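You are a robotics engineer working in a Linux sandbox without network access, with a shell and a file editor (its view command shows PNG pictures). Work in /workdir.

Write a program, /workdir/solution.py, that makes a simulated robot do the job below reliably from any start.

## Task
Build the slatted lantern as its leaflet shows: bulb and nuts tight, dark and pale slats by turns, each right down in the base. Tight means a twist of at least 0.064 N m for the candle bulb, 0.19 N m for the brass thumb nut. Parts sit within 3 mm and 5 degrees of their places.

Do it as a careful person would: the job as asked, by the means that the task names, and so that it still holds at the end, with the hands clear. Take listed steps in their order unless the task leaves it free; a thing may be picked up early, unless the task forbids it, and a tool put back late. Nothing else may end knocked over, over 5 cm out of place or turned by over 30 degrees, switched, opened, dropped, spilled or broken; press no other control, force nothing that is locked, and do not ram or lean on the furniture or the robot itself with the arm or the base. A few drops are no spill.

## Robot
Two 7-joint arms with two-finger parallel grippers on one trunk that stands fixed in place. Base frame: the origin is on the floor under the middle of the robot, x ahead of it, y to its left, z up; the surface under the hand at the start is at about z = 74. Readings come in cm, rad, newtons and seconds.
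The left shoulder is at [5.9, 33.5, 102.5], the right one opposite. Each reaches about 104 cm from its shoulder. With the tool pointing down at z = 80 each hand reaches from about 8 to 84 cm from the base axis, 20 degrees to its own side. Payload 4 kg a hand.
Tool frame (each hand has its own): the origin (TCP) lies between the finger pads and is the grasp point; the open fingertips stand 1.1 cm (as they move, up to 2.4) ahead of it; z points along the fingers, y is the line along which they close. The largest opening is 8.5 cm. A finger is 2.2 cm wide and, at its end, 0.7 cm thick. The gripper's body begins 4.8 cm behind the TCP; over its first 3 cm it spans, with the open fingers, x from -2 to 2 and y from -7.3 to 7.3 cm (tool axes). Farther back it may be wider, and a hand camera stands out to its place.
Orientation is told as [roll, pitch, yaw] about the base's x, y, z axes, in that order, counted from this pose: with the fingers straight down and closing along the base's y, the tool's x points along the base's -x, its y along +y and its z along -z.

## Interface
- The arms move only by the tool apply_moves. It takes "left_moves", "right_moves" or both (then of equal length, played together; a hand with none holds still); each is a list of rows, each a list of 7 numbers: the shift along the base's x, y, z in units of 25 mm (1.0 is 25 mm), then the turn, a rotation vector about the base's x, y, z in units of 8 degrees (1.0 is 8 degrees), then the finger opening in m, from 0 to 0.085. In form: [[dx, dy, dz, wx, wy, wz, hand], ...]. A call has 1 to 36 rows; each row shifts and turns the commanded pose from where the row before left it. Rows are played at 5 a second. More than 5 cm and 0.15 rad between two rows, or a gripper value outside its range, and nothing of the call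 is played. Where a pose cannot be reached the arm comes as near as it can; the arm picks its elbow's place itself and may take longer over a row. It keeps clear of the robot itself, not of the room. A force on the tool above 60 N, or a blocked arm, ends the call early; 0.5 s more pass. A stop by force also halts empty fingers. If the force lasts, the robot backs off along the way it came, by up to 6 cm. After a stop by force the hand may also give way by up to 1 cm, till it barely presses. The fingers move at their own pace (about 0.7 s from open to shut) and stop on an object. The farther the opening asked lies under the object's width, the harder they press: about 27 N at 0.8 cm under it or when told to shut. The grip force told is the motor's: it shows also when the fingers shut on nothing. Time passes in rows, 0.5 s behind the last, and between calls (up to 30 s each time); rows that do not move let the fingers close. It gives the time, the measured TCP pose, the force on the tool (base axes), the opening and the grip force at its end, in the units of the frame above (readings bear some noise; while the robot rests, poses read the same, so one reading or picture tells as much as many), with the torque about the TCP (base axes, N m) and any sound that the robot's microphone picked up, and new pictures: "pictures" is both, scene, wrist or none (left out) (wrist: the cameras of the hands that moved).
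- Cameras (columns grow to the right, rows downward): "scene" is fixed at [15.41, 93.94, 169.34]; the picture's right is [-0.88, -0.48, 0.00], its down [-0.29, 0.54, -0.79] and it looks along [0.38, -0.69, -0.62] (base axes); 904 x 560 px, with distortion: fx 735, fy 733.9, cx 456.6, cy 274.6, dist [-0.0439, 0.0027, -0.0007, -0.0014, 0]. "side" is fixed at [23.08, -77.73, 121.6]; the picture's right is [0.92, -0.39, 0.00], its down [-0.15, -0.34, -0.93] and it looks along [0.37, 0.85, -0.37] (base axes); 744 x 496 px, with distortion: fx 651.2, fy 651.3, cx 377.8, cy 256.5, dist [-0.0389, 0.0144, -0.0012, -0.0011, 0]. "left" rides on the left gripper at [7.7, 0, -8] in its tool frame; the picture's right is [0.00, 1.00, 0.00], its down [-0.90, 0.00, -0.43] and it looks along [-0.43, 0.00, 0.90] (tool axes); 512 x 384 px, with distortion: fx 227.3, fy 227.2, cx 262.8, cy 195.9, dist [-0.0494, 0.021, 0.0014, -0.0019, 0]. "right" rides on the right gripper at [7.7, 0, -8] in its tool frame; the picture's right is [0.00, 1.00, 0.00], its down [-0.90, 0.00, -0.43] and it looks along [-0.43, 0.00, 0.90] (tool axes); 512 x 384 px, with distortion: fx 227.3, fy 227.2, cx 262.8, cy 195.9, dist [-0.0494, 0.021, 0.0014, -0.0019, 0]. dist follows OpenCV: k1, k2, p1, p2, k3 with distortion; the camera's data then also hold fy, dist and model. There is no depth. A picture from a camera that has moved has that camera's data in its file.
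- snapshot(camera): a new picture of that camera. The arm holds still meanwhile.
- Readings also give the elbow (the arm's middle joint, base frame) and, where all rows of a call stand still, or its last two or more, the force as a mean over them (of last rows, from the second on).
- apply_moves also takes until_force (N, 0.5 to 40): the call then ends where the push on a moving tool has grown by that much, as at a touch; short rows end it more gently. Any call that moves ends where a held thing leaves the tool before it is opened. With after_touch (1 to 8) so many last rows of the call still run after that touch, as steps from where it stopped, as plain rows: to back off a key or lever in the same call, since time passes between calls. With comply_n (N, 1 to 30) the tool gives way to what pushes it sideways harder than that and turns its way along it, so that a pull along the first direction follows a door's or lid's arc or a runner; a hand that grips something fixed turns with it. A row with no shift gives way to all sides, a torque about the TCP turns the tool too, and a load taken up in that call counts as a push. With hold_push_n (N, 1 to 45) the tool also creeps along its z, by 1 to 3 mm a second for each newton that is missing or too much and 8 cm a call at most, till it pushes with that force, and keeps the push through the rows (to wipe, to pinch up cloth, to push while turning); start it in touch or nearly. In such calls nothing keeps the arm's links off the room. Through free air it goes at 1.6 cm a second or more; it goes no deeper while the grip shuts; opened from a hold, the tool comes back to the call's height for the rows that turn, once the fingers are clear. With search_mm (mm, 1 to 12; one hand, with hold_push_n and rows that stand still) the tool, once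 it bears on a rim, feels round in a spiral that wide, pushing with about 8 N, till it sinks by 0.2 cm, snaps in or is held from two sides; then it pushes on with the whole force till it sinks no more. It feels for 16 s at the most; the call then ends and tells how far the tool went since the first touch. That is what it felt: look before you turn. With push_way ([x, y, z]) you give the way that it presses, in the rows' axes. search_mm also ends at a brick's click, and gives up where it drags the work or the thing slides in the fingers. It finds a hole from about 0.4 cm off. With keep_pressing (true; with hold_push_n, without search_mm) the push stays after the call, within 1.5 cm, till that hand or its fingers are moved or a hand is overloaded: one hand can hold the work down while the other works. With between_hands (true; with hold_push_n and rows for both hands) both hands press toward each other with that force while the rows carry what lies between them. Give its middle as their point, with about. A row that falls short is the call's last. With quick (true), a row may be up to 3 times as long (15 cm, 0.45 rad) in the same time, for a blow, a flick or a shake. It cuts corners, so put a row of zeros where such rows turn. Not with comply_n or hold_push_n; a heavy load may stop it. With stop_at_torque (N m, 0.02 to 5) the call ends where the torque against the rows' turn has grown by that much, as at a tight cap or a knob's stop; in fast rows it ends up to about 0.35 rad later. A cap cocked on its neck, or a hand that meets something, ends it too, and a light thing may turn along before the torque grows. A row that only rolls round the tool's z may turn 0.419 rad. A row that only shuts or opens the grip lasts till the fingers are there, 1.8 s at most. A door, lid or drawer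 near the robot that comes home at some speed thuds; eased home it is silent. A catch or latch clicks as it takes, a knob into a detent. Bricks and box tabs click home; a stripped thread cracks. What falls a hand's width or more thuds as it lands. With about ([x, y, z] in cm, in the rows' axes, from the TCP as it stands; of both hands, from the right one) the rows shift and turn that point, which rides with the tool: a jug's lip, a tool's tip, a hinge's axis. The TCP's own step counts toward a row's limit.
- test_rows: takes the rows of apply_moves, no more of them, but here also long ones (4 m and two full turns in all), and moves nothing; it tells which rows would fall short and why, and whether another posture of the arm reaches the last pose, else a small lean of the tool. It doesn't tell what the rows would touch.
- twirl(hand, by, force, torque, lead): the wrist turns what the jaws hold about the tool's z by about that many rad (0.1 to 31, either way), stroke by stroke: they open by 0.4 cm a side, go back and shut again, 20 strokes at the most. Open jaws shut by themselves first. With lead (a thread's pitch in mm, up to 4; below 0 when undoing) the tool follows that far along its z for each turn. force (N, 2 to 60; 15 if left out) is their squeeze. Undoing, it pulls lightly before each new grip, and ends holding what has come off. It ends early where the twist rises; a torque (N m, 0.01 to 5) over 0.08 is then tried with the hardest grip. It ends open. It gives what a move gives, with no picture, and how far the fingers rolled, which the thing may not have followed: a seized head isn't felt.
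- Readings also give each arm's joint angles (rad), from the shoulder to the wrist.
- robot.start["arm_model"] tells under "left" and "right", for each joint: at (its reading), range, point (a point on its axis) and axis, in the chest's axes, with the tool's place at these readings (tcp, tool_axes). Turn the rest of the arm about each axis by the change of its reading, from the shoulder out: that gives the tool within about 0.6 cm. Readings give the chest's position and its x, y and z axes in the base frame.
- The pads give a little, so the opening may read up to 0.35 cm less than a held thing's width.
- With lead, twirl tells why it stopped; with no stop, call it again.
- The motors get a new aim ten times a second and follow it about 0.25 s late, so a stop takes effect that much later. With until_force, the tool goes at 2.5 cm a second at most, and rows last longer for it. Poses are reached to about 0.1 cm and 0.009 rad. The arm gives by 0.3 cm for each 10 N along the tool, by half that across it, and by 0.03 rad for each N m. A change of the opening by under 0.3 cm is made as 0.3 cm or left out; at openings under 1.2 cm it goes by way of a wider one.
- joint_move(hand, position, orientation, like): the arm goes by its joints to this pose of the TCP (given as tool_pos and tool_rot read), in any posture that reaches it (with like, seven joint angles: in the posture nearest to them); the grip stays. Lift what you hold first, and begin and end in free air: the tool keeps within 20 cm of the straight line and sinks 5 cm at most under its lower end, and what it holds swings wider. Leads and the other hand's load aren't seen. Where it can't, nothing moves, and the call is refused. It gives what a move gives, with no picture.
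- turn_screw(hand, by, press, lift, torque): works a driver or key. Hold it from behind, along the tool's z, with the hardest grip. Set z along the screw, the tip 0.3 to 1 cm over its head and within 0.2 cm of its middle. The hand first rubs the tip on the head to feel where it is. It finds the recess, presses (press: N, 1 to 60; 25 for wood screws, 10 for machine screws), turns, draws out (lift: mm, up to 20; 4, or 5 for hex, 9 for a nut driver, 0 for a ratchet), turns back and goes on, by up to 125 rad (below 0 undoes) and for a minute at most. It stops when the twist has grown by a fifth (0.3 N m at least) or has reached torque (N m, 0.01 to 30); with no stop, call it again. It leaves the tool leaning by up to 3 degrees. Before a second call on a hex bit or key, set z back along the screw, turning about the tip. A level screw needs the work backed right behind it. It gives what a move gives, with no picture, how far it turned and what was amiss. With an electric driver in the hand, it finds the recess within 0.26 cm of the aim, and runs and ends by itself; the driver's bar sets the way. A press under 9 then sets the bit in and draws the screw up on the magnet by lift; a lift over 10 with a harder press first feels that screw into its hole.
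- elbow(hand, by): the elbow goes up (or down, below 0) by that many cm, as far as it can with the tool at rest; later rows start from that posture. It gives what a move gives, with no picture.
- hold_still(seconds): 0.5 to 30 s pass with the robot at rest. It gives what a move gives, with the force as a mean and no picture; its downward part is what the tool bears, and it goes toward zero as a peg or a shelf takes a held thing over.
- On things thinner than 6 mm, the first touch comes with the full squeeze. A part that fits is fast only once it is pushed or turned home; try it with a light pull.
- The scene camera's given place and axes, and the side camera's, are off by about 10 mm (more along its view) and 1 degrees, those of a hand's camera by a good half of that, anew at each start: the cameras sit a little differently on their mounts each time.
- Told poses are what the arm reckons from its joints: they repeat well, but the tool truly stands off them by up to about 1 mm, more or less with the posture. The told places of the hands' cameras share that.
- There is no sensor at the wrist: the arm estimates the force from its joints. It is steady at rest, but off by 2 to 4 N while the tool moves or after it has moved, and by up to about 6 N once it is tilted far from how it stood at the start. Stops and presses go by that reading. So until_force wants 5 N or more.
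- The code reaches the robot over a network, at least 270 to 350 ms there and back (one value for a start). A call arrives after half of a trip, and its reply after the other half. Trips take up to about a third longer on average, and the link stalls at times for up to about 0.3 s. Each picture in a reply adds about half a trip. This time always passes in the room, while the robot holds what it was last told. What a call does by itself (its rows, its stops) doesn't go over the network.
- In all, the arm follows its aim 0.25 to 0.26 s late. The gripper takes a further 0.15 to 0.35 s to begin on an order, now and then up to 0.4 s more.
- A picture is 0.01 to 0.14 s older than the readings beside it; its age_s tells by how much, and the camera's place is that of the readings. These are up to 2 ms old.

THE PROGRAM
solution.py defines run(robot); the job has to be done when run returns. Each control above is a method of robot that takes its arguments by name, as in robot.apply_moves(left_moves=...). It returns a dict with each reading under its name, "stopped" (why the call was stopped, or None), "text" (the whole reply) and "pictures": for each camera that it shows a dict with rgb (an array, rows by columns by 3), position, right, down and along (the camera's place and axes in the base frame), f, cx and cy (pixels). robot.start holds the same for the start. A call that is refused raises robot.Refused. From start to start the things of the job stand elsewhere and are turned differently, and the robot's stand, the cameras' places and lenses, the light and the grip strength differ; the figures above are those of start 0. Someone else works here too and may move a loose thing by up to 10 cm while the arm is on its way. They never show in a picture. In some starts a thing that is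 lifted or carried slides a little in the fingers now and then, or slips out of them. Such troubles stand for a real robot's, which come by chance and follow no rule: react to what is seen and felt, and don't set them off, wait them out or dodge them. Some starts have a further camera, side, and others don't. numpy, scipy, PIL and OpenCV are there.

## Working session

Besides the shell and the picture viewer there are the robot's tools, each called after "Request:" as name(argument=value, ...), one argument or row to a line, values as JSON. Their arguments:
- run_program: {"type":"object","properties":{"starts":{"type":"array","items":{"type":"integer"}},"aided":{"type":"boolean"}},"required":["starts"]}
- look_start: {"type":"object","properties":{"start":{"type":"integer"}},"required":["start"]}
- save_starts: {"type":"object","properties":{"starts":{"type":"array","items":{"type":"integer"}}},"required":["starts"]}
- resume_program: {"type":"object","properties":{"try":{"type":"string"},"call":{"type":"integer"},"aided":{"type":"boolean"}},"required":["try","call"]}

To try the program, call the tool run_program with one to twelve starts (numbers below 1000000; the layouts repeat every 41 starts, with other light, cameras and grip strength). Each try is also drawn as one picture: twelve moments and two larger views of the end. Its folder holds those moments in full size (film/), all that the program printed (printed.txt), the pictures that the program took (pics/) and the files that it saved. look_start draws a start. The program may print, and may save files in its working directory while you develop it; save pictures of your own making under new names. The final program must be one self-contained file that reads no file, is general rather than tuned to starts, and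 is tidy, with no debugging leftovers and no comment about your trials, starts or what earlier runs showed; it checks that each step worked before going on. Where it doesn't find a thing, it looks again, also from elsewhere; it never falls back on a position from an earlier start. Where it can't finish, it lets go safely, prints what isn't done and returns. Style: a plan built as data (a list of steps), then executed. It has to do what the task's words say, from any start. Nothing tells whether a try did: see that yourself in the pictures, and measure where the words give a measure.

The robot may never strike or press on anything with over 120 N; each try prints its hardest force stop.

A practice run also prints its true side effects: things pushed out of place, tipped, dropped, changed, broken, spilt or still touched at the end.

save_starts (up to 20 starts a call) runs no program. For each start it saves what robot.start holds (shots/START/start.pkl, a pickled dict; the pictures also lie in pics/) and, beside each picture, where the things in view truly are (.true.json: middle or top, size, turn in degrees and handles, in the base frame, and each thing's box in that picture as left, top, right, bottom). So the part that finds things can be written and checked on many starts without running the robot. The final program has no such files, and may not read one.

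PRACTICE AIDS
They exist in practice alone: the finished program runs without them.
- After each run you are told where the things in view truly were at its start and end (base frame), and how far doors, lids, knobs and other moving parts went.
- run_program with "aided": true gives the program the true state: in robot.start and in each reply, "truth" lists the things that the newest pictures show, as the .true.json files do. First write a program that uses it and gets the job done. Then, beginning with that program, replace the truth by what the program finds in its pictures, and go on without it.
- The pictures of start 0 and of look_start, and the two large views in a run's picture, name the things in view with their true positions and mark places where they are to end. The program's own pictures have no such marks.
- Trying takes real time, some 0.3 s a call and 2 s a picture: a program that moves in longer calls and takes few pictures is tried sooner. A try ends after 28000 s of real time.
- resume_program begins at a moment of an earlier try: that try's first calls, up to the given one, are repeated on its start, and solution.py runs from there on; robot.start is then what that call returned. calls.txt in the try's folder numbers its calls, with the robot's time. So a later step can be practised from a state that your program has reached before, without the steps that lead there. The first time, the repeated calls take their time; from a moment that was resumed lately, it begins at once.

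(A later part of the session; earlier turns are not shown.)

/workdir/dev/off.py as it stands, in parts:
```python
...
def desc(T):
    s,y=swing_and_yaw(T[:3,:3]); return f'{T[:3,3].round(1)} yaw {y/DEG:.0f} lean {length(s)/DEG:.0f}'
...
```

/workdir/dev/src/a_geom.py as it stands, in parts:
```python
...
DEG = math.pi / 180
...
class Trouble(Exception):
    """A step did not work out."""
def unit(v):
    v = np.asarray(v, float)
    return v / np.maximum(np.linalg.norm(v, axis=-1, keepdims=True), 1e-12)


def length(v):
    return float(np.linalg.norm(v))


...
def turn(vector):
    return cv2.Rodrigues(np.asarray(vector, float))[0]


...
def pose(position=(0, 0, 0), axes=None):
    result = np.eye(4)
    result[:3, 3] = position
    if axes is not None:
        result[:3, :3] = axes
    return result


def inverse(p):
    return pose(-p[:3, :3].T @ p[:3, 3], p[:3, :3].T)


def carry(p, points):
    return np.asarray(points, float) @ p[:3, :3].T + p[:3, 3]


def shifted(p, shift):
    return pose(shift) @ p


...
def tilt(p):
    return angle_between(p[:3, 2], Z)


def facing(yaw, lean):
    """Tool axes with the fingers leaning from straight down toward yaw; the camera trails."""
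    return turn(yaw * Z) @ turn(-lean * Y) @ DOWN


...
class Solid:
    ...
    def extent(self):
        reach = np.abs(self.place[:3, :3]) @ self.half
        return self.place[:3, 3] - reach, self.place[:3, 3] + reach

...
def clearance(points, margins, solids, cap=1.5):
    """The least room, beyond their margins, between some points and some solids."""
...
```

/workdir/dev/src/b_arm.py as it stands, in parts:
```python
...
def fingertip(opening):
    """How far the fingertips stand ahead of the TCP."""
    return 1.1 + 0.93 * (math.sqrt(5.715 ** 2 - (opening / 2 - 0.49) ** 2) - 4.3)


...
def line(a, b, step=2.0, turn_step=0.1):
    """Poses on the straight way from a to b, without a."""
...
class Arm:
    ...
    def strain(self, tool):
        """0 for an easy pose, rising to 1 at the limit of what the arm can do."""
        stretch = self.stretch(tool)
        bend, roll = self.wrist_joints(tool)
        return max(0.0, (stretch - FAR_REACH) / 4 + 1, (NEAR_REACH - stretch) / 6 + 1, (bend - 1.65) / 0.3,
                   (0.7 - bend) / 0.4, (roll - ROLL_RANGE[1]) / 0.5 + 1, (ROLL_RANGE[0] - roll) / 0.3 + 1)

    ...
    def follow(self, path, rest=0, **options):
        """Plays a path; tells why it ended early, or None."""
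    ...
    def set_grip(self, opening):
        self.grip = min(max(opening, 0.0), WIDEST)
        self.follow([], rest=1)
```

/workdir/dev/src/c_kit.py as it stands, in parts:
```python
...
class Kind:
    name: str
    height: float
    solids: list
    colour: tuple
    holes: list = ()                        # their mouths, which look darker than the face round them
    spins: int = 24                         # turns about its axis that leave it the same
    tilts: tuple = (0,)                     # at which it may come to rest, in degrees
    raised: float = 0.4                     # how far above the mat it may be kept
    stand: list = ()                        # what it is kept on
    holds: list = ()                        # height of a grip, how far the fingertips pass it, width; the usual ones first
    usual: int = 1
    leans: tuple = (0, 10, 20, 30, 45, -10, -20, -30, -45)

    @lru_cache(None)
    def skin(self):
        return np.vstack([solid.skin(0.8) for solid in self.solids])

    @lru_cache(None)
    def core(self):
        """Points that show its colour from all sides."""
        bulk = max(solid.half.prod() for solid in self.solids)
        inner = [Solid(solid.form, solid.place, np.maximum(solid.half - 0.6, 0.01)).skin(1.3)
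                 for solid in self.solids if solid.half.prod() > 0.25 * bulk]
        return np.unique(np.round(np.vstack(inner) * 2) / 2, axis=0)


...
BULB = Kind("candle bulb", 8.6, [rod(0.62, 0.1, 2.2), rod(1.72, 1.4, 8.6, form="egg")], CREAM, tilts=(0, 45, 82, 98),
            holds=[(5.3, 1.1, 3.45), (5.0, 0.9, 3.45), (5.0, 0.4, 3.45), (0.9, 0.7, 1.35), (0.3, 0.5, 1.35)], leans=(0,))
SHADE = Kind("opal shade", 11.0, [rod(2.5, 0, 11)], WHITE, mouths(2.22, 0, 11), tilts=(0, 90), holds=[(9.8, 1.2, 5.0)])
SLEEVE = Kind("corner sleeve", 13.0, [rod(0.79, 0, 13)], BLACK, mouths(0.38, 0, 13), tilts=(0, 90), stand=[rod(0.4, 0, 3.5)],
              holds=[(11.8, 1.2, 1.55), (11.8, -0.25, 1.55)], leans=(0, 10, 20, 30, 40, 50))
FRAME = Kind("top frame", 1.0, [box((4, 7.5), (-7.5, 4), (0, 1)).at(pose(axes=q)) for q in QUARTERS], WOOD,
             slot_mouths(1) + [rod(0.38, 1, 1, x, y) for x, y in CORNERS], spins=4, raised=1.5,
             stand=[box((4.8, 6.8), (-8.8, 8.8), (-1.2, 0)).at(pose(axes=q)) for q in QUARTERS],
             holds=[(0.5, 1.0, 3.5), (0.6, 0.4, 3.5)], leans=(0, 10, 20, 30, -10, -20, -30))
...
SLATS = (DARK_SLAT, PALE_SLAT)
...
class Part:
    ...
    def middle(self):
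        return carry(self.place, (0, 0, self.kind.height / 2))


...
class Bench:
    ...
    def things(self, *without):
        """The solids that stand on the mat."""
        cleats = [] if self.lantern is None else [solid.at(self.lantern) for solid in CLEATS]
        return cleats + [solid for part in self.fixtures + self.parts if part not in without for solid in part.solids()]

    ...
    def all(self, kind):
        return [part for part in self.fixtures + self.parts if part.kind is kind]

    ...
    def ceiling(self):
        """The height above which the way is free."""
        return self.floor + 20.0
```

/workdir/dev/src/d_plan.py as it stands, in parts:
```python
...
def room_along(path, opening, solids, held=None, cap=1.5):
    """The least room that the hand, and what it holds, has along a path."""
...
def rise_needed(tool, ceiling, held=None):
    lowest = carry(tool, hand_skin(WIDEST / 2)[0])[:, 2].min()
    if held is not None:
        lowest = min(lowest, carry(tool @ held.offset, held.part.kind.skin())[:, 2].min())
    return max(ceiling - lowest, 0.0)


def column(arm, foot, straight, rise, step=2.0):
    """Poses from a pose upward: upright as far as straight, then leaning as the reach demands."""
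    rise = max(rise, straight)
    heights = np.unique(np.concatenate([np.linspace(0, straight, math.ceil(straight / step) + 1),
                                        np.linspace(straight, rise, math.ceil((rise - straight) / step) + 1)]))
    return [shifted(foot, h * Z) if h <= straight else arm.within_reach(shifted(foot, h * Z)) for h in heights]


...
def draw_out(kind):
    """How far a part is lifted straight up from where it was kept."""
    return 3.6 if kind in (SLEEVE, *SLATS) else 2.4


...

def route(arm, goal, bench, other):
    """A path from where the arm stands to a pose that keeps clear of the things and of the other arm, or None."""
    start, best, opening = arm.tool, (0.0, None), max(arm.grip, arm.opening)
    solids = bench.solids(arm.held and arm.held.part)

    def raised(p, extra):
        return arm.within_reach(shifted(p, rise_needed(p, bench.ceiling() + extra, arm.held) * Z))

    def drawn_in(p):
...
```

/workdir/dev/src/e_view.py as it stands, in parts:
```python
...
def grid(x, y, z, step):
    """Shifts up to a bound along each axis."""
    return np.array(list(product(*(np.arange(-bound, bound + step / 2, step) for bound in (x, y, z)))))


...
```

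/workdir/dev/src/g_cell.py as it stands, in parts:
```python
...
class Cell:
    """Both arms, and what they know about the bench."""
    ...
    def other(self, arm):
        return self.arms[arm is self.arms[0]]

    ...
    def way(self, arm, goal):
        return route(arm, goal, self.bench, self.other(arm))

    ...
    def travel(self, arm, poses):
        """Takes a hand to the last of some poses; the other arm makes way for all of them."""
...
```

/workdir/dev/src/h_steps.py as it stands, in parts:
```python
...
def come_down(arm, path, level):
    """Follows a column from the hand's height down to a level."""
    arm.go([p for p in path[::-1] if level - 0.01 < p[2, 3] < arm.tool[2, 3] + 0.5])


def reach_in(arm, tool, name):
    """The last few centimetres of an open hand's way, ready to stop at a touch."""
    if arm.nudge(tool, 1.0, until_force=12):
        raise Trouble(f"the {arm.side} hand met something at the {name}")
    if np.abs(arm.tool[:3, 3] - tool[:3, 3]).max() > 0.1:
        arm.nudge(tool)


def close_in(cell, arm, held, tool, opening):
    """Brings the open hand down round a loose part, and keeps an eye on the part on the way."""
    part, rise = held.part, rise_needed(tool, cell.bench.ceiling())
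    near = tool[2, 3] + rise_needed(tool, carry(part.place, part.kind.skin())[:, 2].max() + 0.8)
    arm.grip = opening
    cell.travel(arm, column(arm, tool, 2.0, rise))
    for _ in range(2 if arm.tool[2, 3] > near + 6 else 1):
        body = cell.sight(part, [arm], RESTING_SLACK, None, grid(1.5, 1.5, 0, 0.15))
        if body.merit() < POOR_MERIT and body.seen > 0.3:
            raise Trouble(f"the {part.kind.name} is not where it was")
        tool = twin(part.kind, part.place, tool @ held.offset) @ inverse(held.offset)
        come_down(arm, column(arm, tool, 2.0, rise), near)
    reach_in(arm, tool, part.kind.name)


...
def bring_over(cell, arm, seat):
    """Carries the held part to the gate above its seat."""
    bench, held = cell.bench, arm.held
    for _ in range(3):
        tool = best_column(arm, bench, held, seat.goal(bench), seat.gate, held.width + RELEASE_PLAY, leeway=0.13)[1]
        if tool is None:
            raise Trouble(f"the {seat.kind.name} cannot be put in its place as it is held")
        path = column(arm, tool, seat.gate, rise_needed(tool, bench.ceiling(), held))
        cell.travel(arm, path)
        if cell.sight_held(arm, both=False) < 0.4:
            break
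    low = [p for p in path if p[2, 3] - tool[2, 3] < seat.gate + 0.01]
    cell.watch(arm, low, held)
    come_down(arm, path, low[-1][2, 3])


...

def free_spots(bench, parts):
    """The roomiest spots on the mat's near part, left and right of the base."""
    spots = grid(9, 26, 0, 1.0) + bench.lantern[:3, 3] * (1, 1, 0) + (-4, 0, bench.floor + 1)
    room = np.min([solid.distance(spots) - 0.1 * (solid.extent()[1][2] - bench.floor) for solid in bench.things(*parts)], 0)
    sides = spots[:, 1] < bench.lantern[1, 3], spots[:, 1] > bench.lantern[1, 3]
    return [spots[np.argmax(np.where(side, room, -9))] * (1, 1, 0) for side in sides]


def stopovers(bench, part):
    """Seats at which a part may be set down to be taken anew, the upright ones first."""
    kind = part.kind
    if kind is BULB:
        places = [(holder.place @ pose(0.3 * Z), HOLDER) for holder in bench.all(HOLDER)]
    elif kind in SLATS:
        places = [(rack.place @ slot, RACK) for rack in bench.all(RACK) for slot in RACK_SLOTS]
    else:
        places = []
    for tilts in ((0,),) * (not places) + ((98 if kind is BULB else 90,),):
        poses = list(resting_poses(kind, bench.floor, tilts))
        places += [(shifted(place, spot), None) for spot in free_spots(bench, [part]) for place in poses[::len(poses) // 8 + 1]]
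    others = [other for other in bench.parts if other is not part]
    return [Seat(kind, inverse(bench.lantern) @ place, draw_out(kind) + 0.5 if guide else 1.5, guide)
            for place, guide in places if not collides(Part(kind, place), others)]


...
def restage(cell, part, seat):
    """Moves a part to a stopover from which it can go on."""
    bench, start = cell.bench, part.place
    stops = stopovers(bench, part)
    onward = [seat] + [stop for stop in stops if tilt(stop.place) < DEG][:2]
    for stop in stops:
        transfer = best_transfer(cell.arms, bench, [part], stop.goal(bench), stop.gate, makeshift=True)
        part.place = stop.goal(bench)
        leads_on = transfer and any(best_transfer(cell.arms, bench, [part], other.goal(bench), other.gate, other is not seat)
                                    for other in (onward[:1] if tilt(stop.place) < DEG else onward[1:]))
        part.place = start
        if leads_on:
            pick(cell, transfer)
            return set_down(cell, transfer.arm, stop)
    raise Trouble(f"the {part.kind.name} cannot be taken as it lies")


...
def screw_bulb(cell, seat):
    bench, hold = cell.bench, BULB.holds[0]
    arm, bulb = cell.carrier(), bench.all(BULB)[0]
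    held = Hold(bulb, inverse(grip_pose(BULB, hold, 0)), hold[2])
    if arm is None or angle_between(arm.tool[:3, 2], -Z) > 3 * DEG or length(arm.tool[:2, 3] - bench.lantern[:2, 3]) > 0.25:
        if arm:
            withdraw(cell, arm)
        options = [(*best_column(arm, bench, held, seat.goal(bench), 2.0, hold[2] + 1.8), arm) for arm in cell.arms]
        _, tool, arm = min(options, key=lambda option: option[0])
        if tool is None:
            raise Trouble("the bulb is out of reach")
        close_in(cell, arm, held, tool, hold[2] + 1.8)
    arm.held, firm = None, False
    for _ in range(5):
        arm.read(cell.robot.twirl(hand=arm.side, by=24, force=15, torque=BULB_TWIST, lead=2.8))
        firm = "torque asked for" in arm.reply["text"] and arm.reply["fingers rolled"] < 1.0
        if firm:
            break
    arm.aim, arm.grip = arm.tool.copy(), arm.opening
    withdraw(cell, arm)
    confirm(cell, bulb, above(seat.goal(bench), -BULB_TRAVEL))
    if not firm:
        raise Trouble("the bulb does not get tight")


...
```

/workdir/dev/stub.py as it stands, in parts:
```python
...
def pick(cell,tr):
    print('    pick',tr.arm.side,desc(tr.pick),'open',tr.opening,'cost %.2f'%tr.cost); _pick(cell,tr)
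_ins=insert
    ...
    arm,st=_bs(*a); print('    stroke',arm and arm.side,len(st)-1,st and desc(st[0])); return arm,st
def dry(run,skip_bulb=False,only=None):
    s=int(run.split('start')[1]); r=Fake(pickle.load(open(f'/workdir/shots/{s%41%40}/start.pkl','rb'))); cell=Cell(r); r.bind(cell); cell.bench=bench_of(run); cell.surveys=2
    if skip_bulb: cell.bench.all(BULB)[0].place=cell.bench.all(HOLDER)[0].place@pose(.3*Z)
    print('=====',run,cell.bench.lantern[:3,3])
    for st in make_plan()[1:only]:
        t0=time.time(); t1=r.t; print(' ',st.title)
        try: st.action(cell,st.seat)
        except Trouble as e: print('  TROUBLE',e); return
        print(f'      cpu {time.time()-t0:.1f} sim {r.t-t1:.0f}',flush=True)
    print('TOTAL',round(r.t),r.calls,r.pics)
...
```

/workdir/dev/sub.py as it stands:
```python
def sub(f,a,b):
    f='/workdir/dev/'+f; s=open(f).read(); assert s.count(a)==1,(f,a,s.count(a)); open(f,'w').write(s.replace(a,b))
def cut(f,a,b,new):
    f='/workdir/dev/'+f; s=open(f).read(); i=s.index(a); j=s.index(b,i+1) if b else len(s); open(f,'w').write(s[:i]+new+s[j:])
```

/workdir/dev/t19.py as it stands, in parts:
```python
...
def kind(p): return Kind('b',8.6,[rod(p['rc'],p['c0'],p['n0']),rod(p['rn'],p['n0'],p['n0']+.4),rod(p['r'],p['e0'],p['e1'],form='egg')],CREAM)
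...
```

```bash
cd /workdir/dev; python - <<'E'
from sub import *
sub('src/c_kit.py','(0.9, 0.7, 1.35), (0.3, 0.5, 1.35)], leans=(0,))','(0.6, 0.5, 1.35), (0.2, 0.4, 1.35), (-0.3, 0.4, 1.35)], leans=(0,))')
sub('src/c_kit.py','leans: tuple = (0, 10, 20, 30, 45, -10, -20, -30, -45)','leans: tuple = (0, 5, 10, 15, 20, 30, 45, -10, -20, -30, -45)')
sub('src/d_plan.py','return 3.6 if kind in (SLEEVE, *SLATS) else 2.4','return 3.6 if kind in (SLEEVE, *SLATS) else 2.2 if kind in (BULB, FRAME) else 0.8')
sub('src/d_plan.py','def route(','''def openness(bench, points, *without):
    """How free some points on the mat are from its edges and from things, tall ones above all."""
    rooms = [solid.distance(points) - 0.1 * (solid.extent()[1][2] - bench.floor) for solid in bench.things(*without)]
    return np.min(rooms + [(bench.mat.half - np.abs(carry(inverse(bench.mat.place), points)))[:, :2].min(1) - 1], 0)


def best_shove(arms, bench, part):
    """The arm and the path on which its shut fingers push a part into the open; no arm where there is none."""
    skin, axis = carry(part.place, part.kind.skin()), part.place[:3, 2] * (1, 1, 0)
    ways = [way for way in (turn(k * 15 * DEG * Z) @ X for k in range(24)) if length(np.cross(way, axis)) < 0.45]
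    options, solids = [], bench.solids(part)
    for way, distance in product(ways, range(3, 14)):
        snug = clearance(np.array([skin + step * way for step in range(1, distance + 1)]), 0, bench.things(part), 0.1)
        gain = np.diff(openness(bench, part.middle() + np.outer((0, distance), way), part))[0]
        if snug > -0.5 and gain > 0.8:
            options.append((min(gain, 3) + 2 * snug - 0.1 * distance - length(np.cross(way, axis)), way, distance))
    for _, way, distance in sorted(options, key=lambda option: -option[0])[:25]:
        rear = skin[np.argmin(skin @ way)]
        best = 0.0, None, None
        for arm, yaw, lean in product(arms, range(0, 360, 30), (0, 12, 25)):
            axes = facing(yaw * DEG, lean * DEG)
            start = pose((*(rear - 2.2 * way)[:2], max(rear[2] - 0.6, bench.floor + 0.7)) - fingertip(0) * axes[:, 2], axes)
            path = line(start, shifted(start, (distance + 1.3) * way), 0.3)
            if max(arm.strain(start), arm.strain(path[-1])) < 0.9 and room_along([start], 0, part.solids()) > 0.1:
                ends = [p for end in (start, path[-1]) for p in column(arm, end, 1.0, rise_needed(end, bench.ceiling()))]
                worth = room_along(path[::3] + ends, 0, solids) / (1 + abs(way @ axes[:, 0]) + max(-arm.sign * start[1, 3], 0) / 10)
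                if worth > best[0]:
                    best = worth, arm, [start] + path
        if best[1]:
            return best[1:]
    return None, None


def route(''')
cut('src/h_steps.py','def free_spots','def stopovers','''def free_spots(bench, part):
    """The roomiest spots on the mat, one on each side of the base."""
    spots = grid(9, 26, 0, 1.0) + (*bench.lantern[:2, 3], bench.floor + 1) - 4 * X
    room = openness(bench, spots, part)
    return [spots[np.argmax(np.where(side * (spots[:, 1] - bench.lantern[1, 3]) > 0, room, -9))] * (1, 1, 0) for side in (-1, 1)]


''')
sub('src/h_steps.py','free_spots(bench, [part])','free_spots(bench, part)')
sub('src/h_steps.py','''    raise Trouble(f"the {part.kind.name} cannot be taken as it lies")
''','''    shove(cell, part)


def shove(cell, part):
    """Pushes a part that no grip gets at into the open, and looks where it came to lie."""
    arm, path = best_shove(cell.arms, cell.bench, part)
    if arm is None:
        raise Trouble(f"the {part.kind.name} cannot be taken as it lies")
    arm.grip = 0.0
    way_down = column(arm, path[0], 1.0, rise_needed(path[0], cell.bench.ceiling()))
    cell.travel(arm, path[::6] + way_down)
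    come_down(arm, way_down, cell.bench.floor + 7)
    reach_in(arm, path[0], part.kind.name)
    arm.follow(path[1:], until_force=9)
    arm.go([shifted(arm.tool, -0.5 * unit((path[-1] - path[0])[:3, 3]))])
    arm.go(column(arm, arm.tool, 1.0, rise_needed(arm.tool, cell.bench.ceiling()))[1:])
    cell.survey()
''')
sub('src/h_steps.py','''    for _ in range(3):
        parts = bench.loose''','''    for _ in range(5):
        parts = bench.loose''')
sub('src/h_steps.py','grid(1.5, 1.5, 0, 0.15))','grid(1.5, 1.5, 0, 0.15), grid(0, 0, 18 * DEG * (tilt(part.place) > 0.5), 6 * DEG))')
sub('src/g_cell.py','''        return route(arm, goal, self.bench, self.other(arm))''','''        return route(arm, goal, self.bench, self.other(arm))''')
sub('stub.py','def dry(','''_bsh=best_shove
def best_shove(arms,b,part):
    arm,path=_bsh(arms,b,part); print('    shove',arm and (arm.side,desc(path[0]),(path[-1]-path[0])[:3,3]))
    if arm: d=(path[-1]-path[0])[:3,3]; part.after=shifted(part.place,d-1.3*unit(d))
    return arm,path
def survey(self):
    for p in self.bench.parts:
        if hasattr(p,'after'): p.place=p.after; del p.after
    for a in self.arms: a.set_grip(8.5)
Cell.survey=survey
def dry(''')
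sub('stub.py',"print('    pick',tr.arm.side,desc(tr.pick),","print('    pick',tr.arm.side,desc(tr.pick),'held',desc(inverse(tr.held.offset)),")
E
export OMP_NUM_THREADS=1 OPENBLAS_NUM_THREADS=1; (python stub.py 0 19 22 42 43 48 bulb > o1.txt 2>&1 &); python stub.py 74 76 80 81 bulb > o2.txt 2>&1; sleep 20; cat o1.txt o2.txt | grep -v '!! reach' | awk '/collar over/{skip=1} /bulb into/{skip=0} /screw the/{skip=1} /=====|TROUBLE|Error|!!/{print;next} !skip{print}' | cut -c1-150
```

```text
===== 006_start0 [67.04  1.06 77.53]
  bulb into the socket
    pick right [ 57.9 -16.5  79.3] yaw -3 lean 17 held [-1.9  0.   0.6] yaw 0 lean 90 open 2.05 cost 3.07
    put  [ 76.3 -14.4  78.8] yaw -171 lean 31 | watch [64.5 -8.  94.1] yaw -30 lean 20
    pick right [ 70.8 -13.7  78.3] yaw -170 lean 41 held [-1.6  0.   5.9] yaw 0 lean 60 open 5.25 cost 1.21
    put  [ 60.  -13.   81.2] yaw -15 lean 59 | watch [64.5 -2.4 95.5] yaw -105 lean 20
    pick right [ 61.6 -13.4  82. ] yaw -30 lean 1 held [0.  0.  6.5] yaw 0 lean 0 open 5.25 cost 1.63
    put  [67.   1.1 85.8] yaw -15 lean 0 | watch [51.9  1.1 95.5] yaw -0 lean 35
      cpu 45.7 sim 125
===== 006_start19 [66.98  1.03 77.59]
  bulb into the socket
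    pick right [58.9 -7.5 80.1] yaw 64 lean 38 held [-1.   0.   5.9] yaw 0 lean 60 open 5.25 cost 0.89
    put  [ 60.5 -13.2  81.1] yaw -15 lean 60 | watch [64.4 -2.4 95.6] yaw -105 lean 20
    pick right [ 61.4 -13.4  82. ] yaw -30 lean 0 held [0.  0.  6.5] yaw 0 lean 0 open 5.25 cost 1.62
    put  [67.   1.  85.8] yaw -15 lean 0 | watch [51.8  1.  95.6] yaw 0 lean 35
      cpu 7.9 sim 76
===== 006_start22 [67.01 10.96 77.55]
  bulb into the socket
    shove ('right', '[46.  -0.8 79.2] yaw -90 lean 0', array([ 4.15, -1.11,  0.  ]))
    shove None
  TROUBLE the candle bulb cannot be taken as it lies
===== 013_start42 [67.09  0.84 77.62]
  bulb into the socket
    pick right [ 60.1 -17.7  79.5] yaw 19 lean 31 held [-2.   0.  -0.3] yaw 0 lean 90 open 2.05 cost 3.90
    put  [ 77.1 -14.1  79.3] yaw -172 lean 17 | watch [71.9 -4.2 87.7] yaw -75 lean 35
    pick right [ 70.9 -13.9  78.4] yaw -170 lean 41 held [-1.6  0.   5.9] yaw 0 lean 60 open 5.25 cost 1.21
    put  [ 60.  -13.3  81.2] yaw -15 lean 60 | watch [64.6 -2.7 95.6] yaw -105 lean 20
    pick right [ 61.6 -13.6  82.1] yaw -30 lean 1 held [0.  0.  6.5] yaw 0 lean 0 open 5.25 cost 1.64
    put  [67.1  0.8 85.8] yaw -15 lean 0 | watch [51.9  0.8 95.6] yaw -0 lean 35
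      cpu 41.1 sim 138
===== 013_start43 [66.96  5.92 77.57]
  bulb into the socket
    pick right [67.5 -8.6 79.3] yaw -138 lean 28 held [-1.8  0.   1.1] yaw 0 lean 75 open 3.1500000000000004 cost 1.75
    put  [75.5 -8.6 79. ] yaw -173 lean 23 | watch [71.8  0.8 87.6] yaw -75 lean 35
    pick right [70.8 -8.8 78.3] yaw -170 lean 41 held [-1.6  0.   5.9] yaw 0 lean 60 open 5.25 cost 1.20
    put  [59.9 -8.2 81.2] yaw -15 lean 60 | watch [64.4  2.4 95.6] yaw -105 lean 20
    pick left [61.5 -8.5 82. ] yaw -15 lean 1 held [0.  0.  6.5] yaw 0 lean 0 open 5.25 cost 1.59
    put  [67.   5.9 85.8] yaw 15 lean 0 | watch [51.8  5.9 95.5] yaw 0 lean 35
      cpu 36.6 sim 130
===== 013_start48 [67.03  0.91 77.51]
  bulb into the socket
    pick right [57.  -9.6 78.1] yaw 3 lean 53 held [1.3 0.  6.3] yaw 0 lean 45 open 5.25 cost 2.21
    put  [ 60.1 -13.2  81.6] yaw 165 lean 45 | watch [64.4 -2.6 95.5] yaw -105 lean 20
    pick right [ 61.4 -13.6  82. ] yaw -30 lean 1 held [0.  0.  6.5] yaw 0 lean 0 open 5.25 cost 1.62
    put  [67.   0.9 85.7] yaw -15 lean 0 | watch [51.8  0.9 95.5] yaw -0 lean 35
      cpu 5.2 sim 82
===== 013_start74 [67.12 -9.11 77.51]
  bulb into the socket
    pick right [ 65.1 -26.3  79.5] yaw 6 lean 17 held [ 2.   0.  -0.3] yaw 0 lean 90 open 2.05 cost 3.21
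    put  [ 77.1 -23.5  79.3] yaw 7 lean 8 | watch [ 61.4 -16.2  90.5] yaw -30 lean 35
    pick right [ 70.9 -23.8  78.3] yaw -170 lean 41 held [-1.6  0.   5.9] yaw 0 lean 60 open 5.25 cost 1.23
   !! arms close left [ 58.1 -11.1  95.7] yaw -82 lean 19 [ 60.1 -23.2 101. ] yaw -15 lean 60
   !! arms close left [ 58.7 -12.6  95.5] yaw -75 lean 20 [ 60.1 -23.2 101. ] yaw -15 lean 60
   !! arms close right [ 60.1 -23.2  97.2] yaw -15 lean 60 [ 58.7 -12.6  95.5] yaw -75 lean 20
   !! arms close right [ 60.1 -23.2  93.5] yaw -15 lean 60 [ 58.7 -12.6  95.5] yaw -75 lean 20
   !! arms close right [ 60.1 -23.2  91.6] yaw -15 lean 60 [ 58.7 -12.6  95.5] yaw -75 lean 20
    put  [ 60.1 -23.2  81.1] yaw -15 lean 60 | watch [ 58.7 -12.6  95.5] yaw -75 lean 20
   !! arms close right [ 60.1 -23.2  91. ] yaw -15 lean 60 [ 58.7 -12.6  95.5] yaw -75 lean 20
   !! arms close right [ 60.1 -23.2  92.9] yaw -15 lean 60 [ 58.7 -12.6  95.5] yaw -75 lean 20
   !! arms close right [ 60.1 -23.2  94.9] yaw -15 lean 60 [ 58.7 -12.6  95.5] yaw -75 lean 20
   !! arms close right [ 60.1 -23.2  96.9] yaw -15 lean 60 [ 58.7 -12.6  95.5] yaw -75 lean 20
    pick right [ 61.6 -23.6  81.9] yaw -30 lean 1 held [0.  0.  6.5] yaw 0 lean 0 open 5.25 cost 0.10
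    put  [67.1 -9.1 85.7] yaw -15 lean 0 | watch [51.9 -9.1 95.5] yaw 0 lean 35
      cpu 43.8 sim 127
===== 013_start76 [67.02 11.01 77.61]
  bulb into the socket
    shove None
  TROUBLE the candle bulb cannot be taken as it lies
===== 013_start80 [66.94 -8.89 77.57]
  bulb into the socket
    shove None
  TROUBLE the candle bulb cannot be taken as it lies
===== 013_start81 [66.97  0.89 77.78]
  bulb into the socket
    shove None
  TROUBLE the candle bulb cannot be taken as it lies
```

```bash
cd /workdir/dev; ls -la . src; wc -l src/*.py; cat mk.sh; cat lg
```

```text
.:
total 240
drwxr-xr-x 4 agent agent 4096 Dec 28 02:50 .
drwxr-xr-x 8 agent agent 4096 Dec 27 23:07 ..
-rw-r--r-- 1 agent agent 1566 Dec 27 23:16 ba.py
drwxr-xr-x 2 agent agent 4096 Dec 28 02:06 cache
-rw-r--r-- 1 agent agent 2012 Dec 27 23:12 cam.py
-rw-r--r-- 1 agent agent  176 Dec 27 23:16 d4_left.npy
-rw-r--r-- 1 agent agent  176 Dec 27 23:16 d4_right.npy
-rw-r--r-- 1 agent agent 1085 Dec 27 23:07 e1.py
-rw-r--r-- 1 agent agent 1276 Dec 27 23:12 e2.py
-rw-r--r-- 1 agent agent 1573 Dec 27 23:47 e3.py
-rw-r--r-- 1 agent agent 1200 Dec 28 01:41 e4.py
-rw-r--r-- 1 agent agent 1218 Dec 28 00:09 e5.py
-rw-r--r-- 1 agent agent  791 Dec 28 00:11 e6.py
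-rw-r--r-- 1 agent agent 1342 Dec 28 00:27 e7.py
-rw-r--r-- 1 agent agent  899 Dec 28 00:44 e8.py
-rw-r--r-- 1 agent agent 3181 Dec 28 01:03 e9.py
-rw-r--r-- 1 agent agent 6785 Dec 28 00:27 exp_common.py
-rwxr-xr-x 1 agent agent  260 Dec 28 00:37 lg
-rw-r--r-- 1 agent agent 2122 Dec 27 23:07 lib0.py
-rwxr-xr-x 1 agent agent  116 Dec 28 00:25 mk.sh
-rw-r--r-- 1 agent agent  803 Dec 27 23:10 mont.py
-rw-r--r-- 1 agent agent 4745 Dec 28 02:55 o1.txt
-rw-r--r-- 1 agent agent 3129 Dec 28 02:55 o2.txt
-rw-r--r-- 1 agent agent 3777 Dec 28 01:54 off.py
drwxr-xr-x 2 agent agent 4096 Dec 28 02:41 src
-rw-r--r-- 1 agent agent 5381 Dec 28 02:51 stub.py
-rw-r--r-- 1 agent agent  279 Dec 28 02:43 sub.py
-rw-r--r-- 1 agent agent  739 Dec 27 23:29 t1.py
-rw-r--r-- 1 agent agent  526 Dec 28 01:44 t10.py
-rw-r--r-- 1 agent agent 1708 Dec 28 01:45 t11.py
-rw-r--r-- 1 agent agent 1028 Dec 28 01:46 t12.py
-rw-r--r-- 1 agent agent 1118 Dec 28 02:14 t13.py
-rw-r--r-- 1 agent agent  710 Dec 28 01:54 t14.py
-rw-r--r-- 1 agent agent  348 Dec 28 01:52 t15.py
-rw-r--r-- 1 agent agent  100 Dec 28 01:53 t16.py
-rw-r--r-- 1 agent agent  692 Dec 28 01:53 t17.py
-rw-r--r-- 1 agent agent 2628 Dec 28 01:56 t18.py
-rw-r--r-- 1 agent agent  944 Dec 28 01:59 t19.py
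-rw-r--r-- 1 agent agent 1346 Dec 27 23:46 t2.py
-rw-r--r-- 1 agent agent  954 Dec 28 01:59 t20.py
-rw-r--r-- 1 agent agent  831 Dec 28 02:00 t21.py
-rw-r--r-- 1 agent agent  859 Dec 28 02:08 t22.py
-rw-r--r-- 1 agent agent  624 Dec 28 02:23 t23.py
-rw-r--r-- 1 agent agent 1109 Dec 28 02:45 t24.py
-rw-r--r-- 1 agent agent  457 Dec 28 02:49 t25.py
-rw-r--r-- 1 agent agent 1133 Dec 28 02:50 t26.py
-rw-r--r-- 1 agent agent  935 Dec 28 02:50 t27.py
-rw-r--r-- 1 agent agent 1623 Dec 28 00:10 t3.py
-rw-r--r-- 1 agent agent  869 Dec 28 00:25 t4.py
-rw-r--r-- 1 agent agent 1036 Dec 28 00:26 t5.py
-rw-r--r-- 1 agent agent 2074 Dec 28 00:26 t6.py
-rw-r--r-- 1 agent agent 1107 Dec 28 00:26 t7.py
-rw-r--r-- 1 agent agent  433 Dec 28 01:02 t8.py
-rw-r--r-- 1 agent agent  315 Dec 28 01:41 t9.py
-rw-r--r-- 1 agent agent  813 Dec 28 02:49 top.py
-rw-r--r-- 1 agent agent  808 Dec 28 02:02 truthbench.py
-rw-r--r-- 1 agent agent  904 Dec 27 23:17 vt.py

src:
total 112
drwxr-xr-x 2 agent agent  4096 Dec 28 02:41 .
drwxr-xr-x 4 agent agent  4096 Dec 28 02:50 ..
-rw-r--r-- 1 agent agent  9106 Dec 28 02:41 a_geom.py
-rw-r--r-- 1 agent agent 11052 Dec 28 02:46 b_arm.py
-rw-r--r-- 1 agent agent  7235 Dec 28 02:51 c_kit.py
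-rw-r--r-- 1 agent agent 14050 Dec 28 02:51 d_plan.py
-rw-r--r-- 1 agent agent 15647 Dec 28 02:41 e_view.py
-rw-r--r-- 1 agent agent 11376 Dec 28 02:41 f_find.py
-rw-r--r-- 1 agent agent  6479 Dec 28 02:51 g_cell.py
-rw-r--r-- 1 agent agent 15373 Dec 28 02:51 h_steps.py
-rw-r--r-- 1 agent agent  3826 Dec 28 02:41 i_run.py
  228 src/a_geom.py
  224 src/b_arm.py
  147 src/c_kit.py
  257 src/d_plan.py
  271 src/e_view.py
  215 src/f_find.py
  137 src/g_cell.py
  341 src/h_steps.py
   96 src/i_run.py
 1916 total
#!/bin/bash
# mk.sh files... : src + files -> solution.py
cd /workdir/dev; cat src/[a-z]_*.py "$@" > ../solution.py
#!/bin/bash
cat /workdir/runs/$1/log.txt | sed 's/the commanded pose \(now lies\|is now\).*//; s/\(left\|right\) joints allow[^|]*//; s/the force on the tool changed by as much as was asked/TOUCH/; s/ (left hand)//; s/ (right hand)//; s/  */ /g' | cut -c1-230
```

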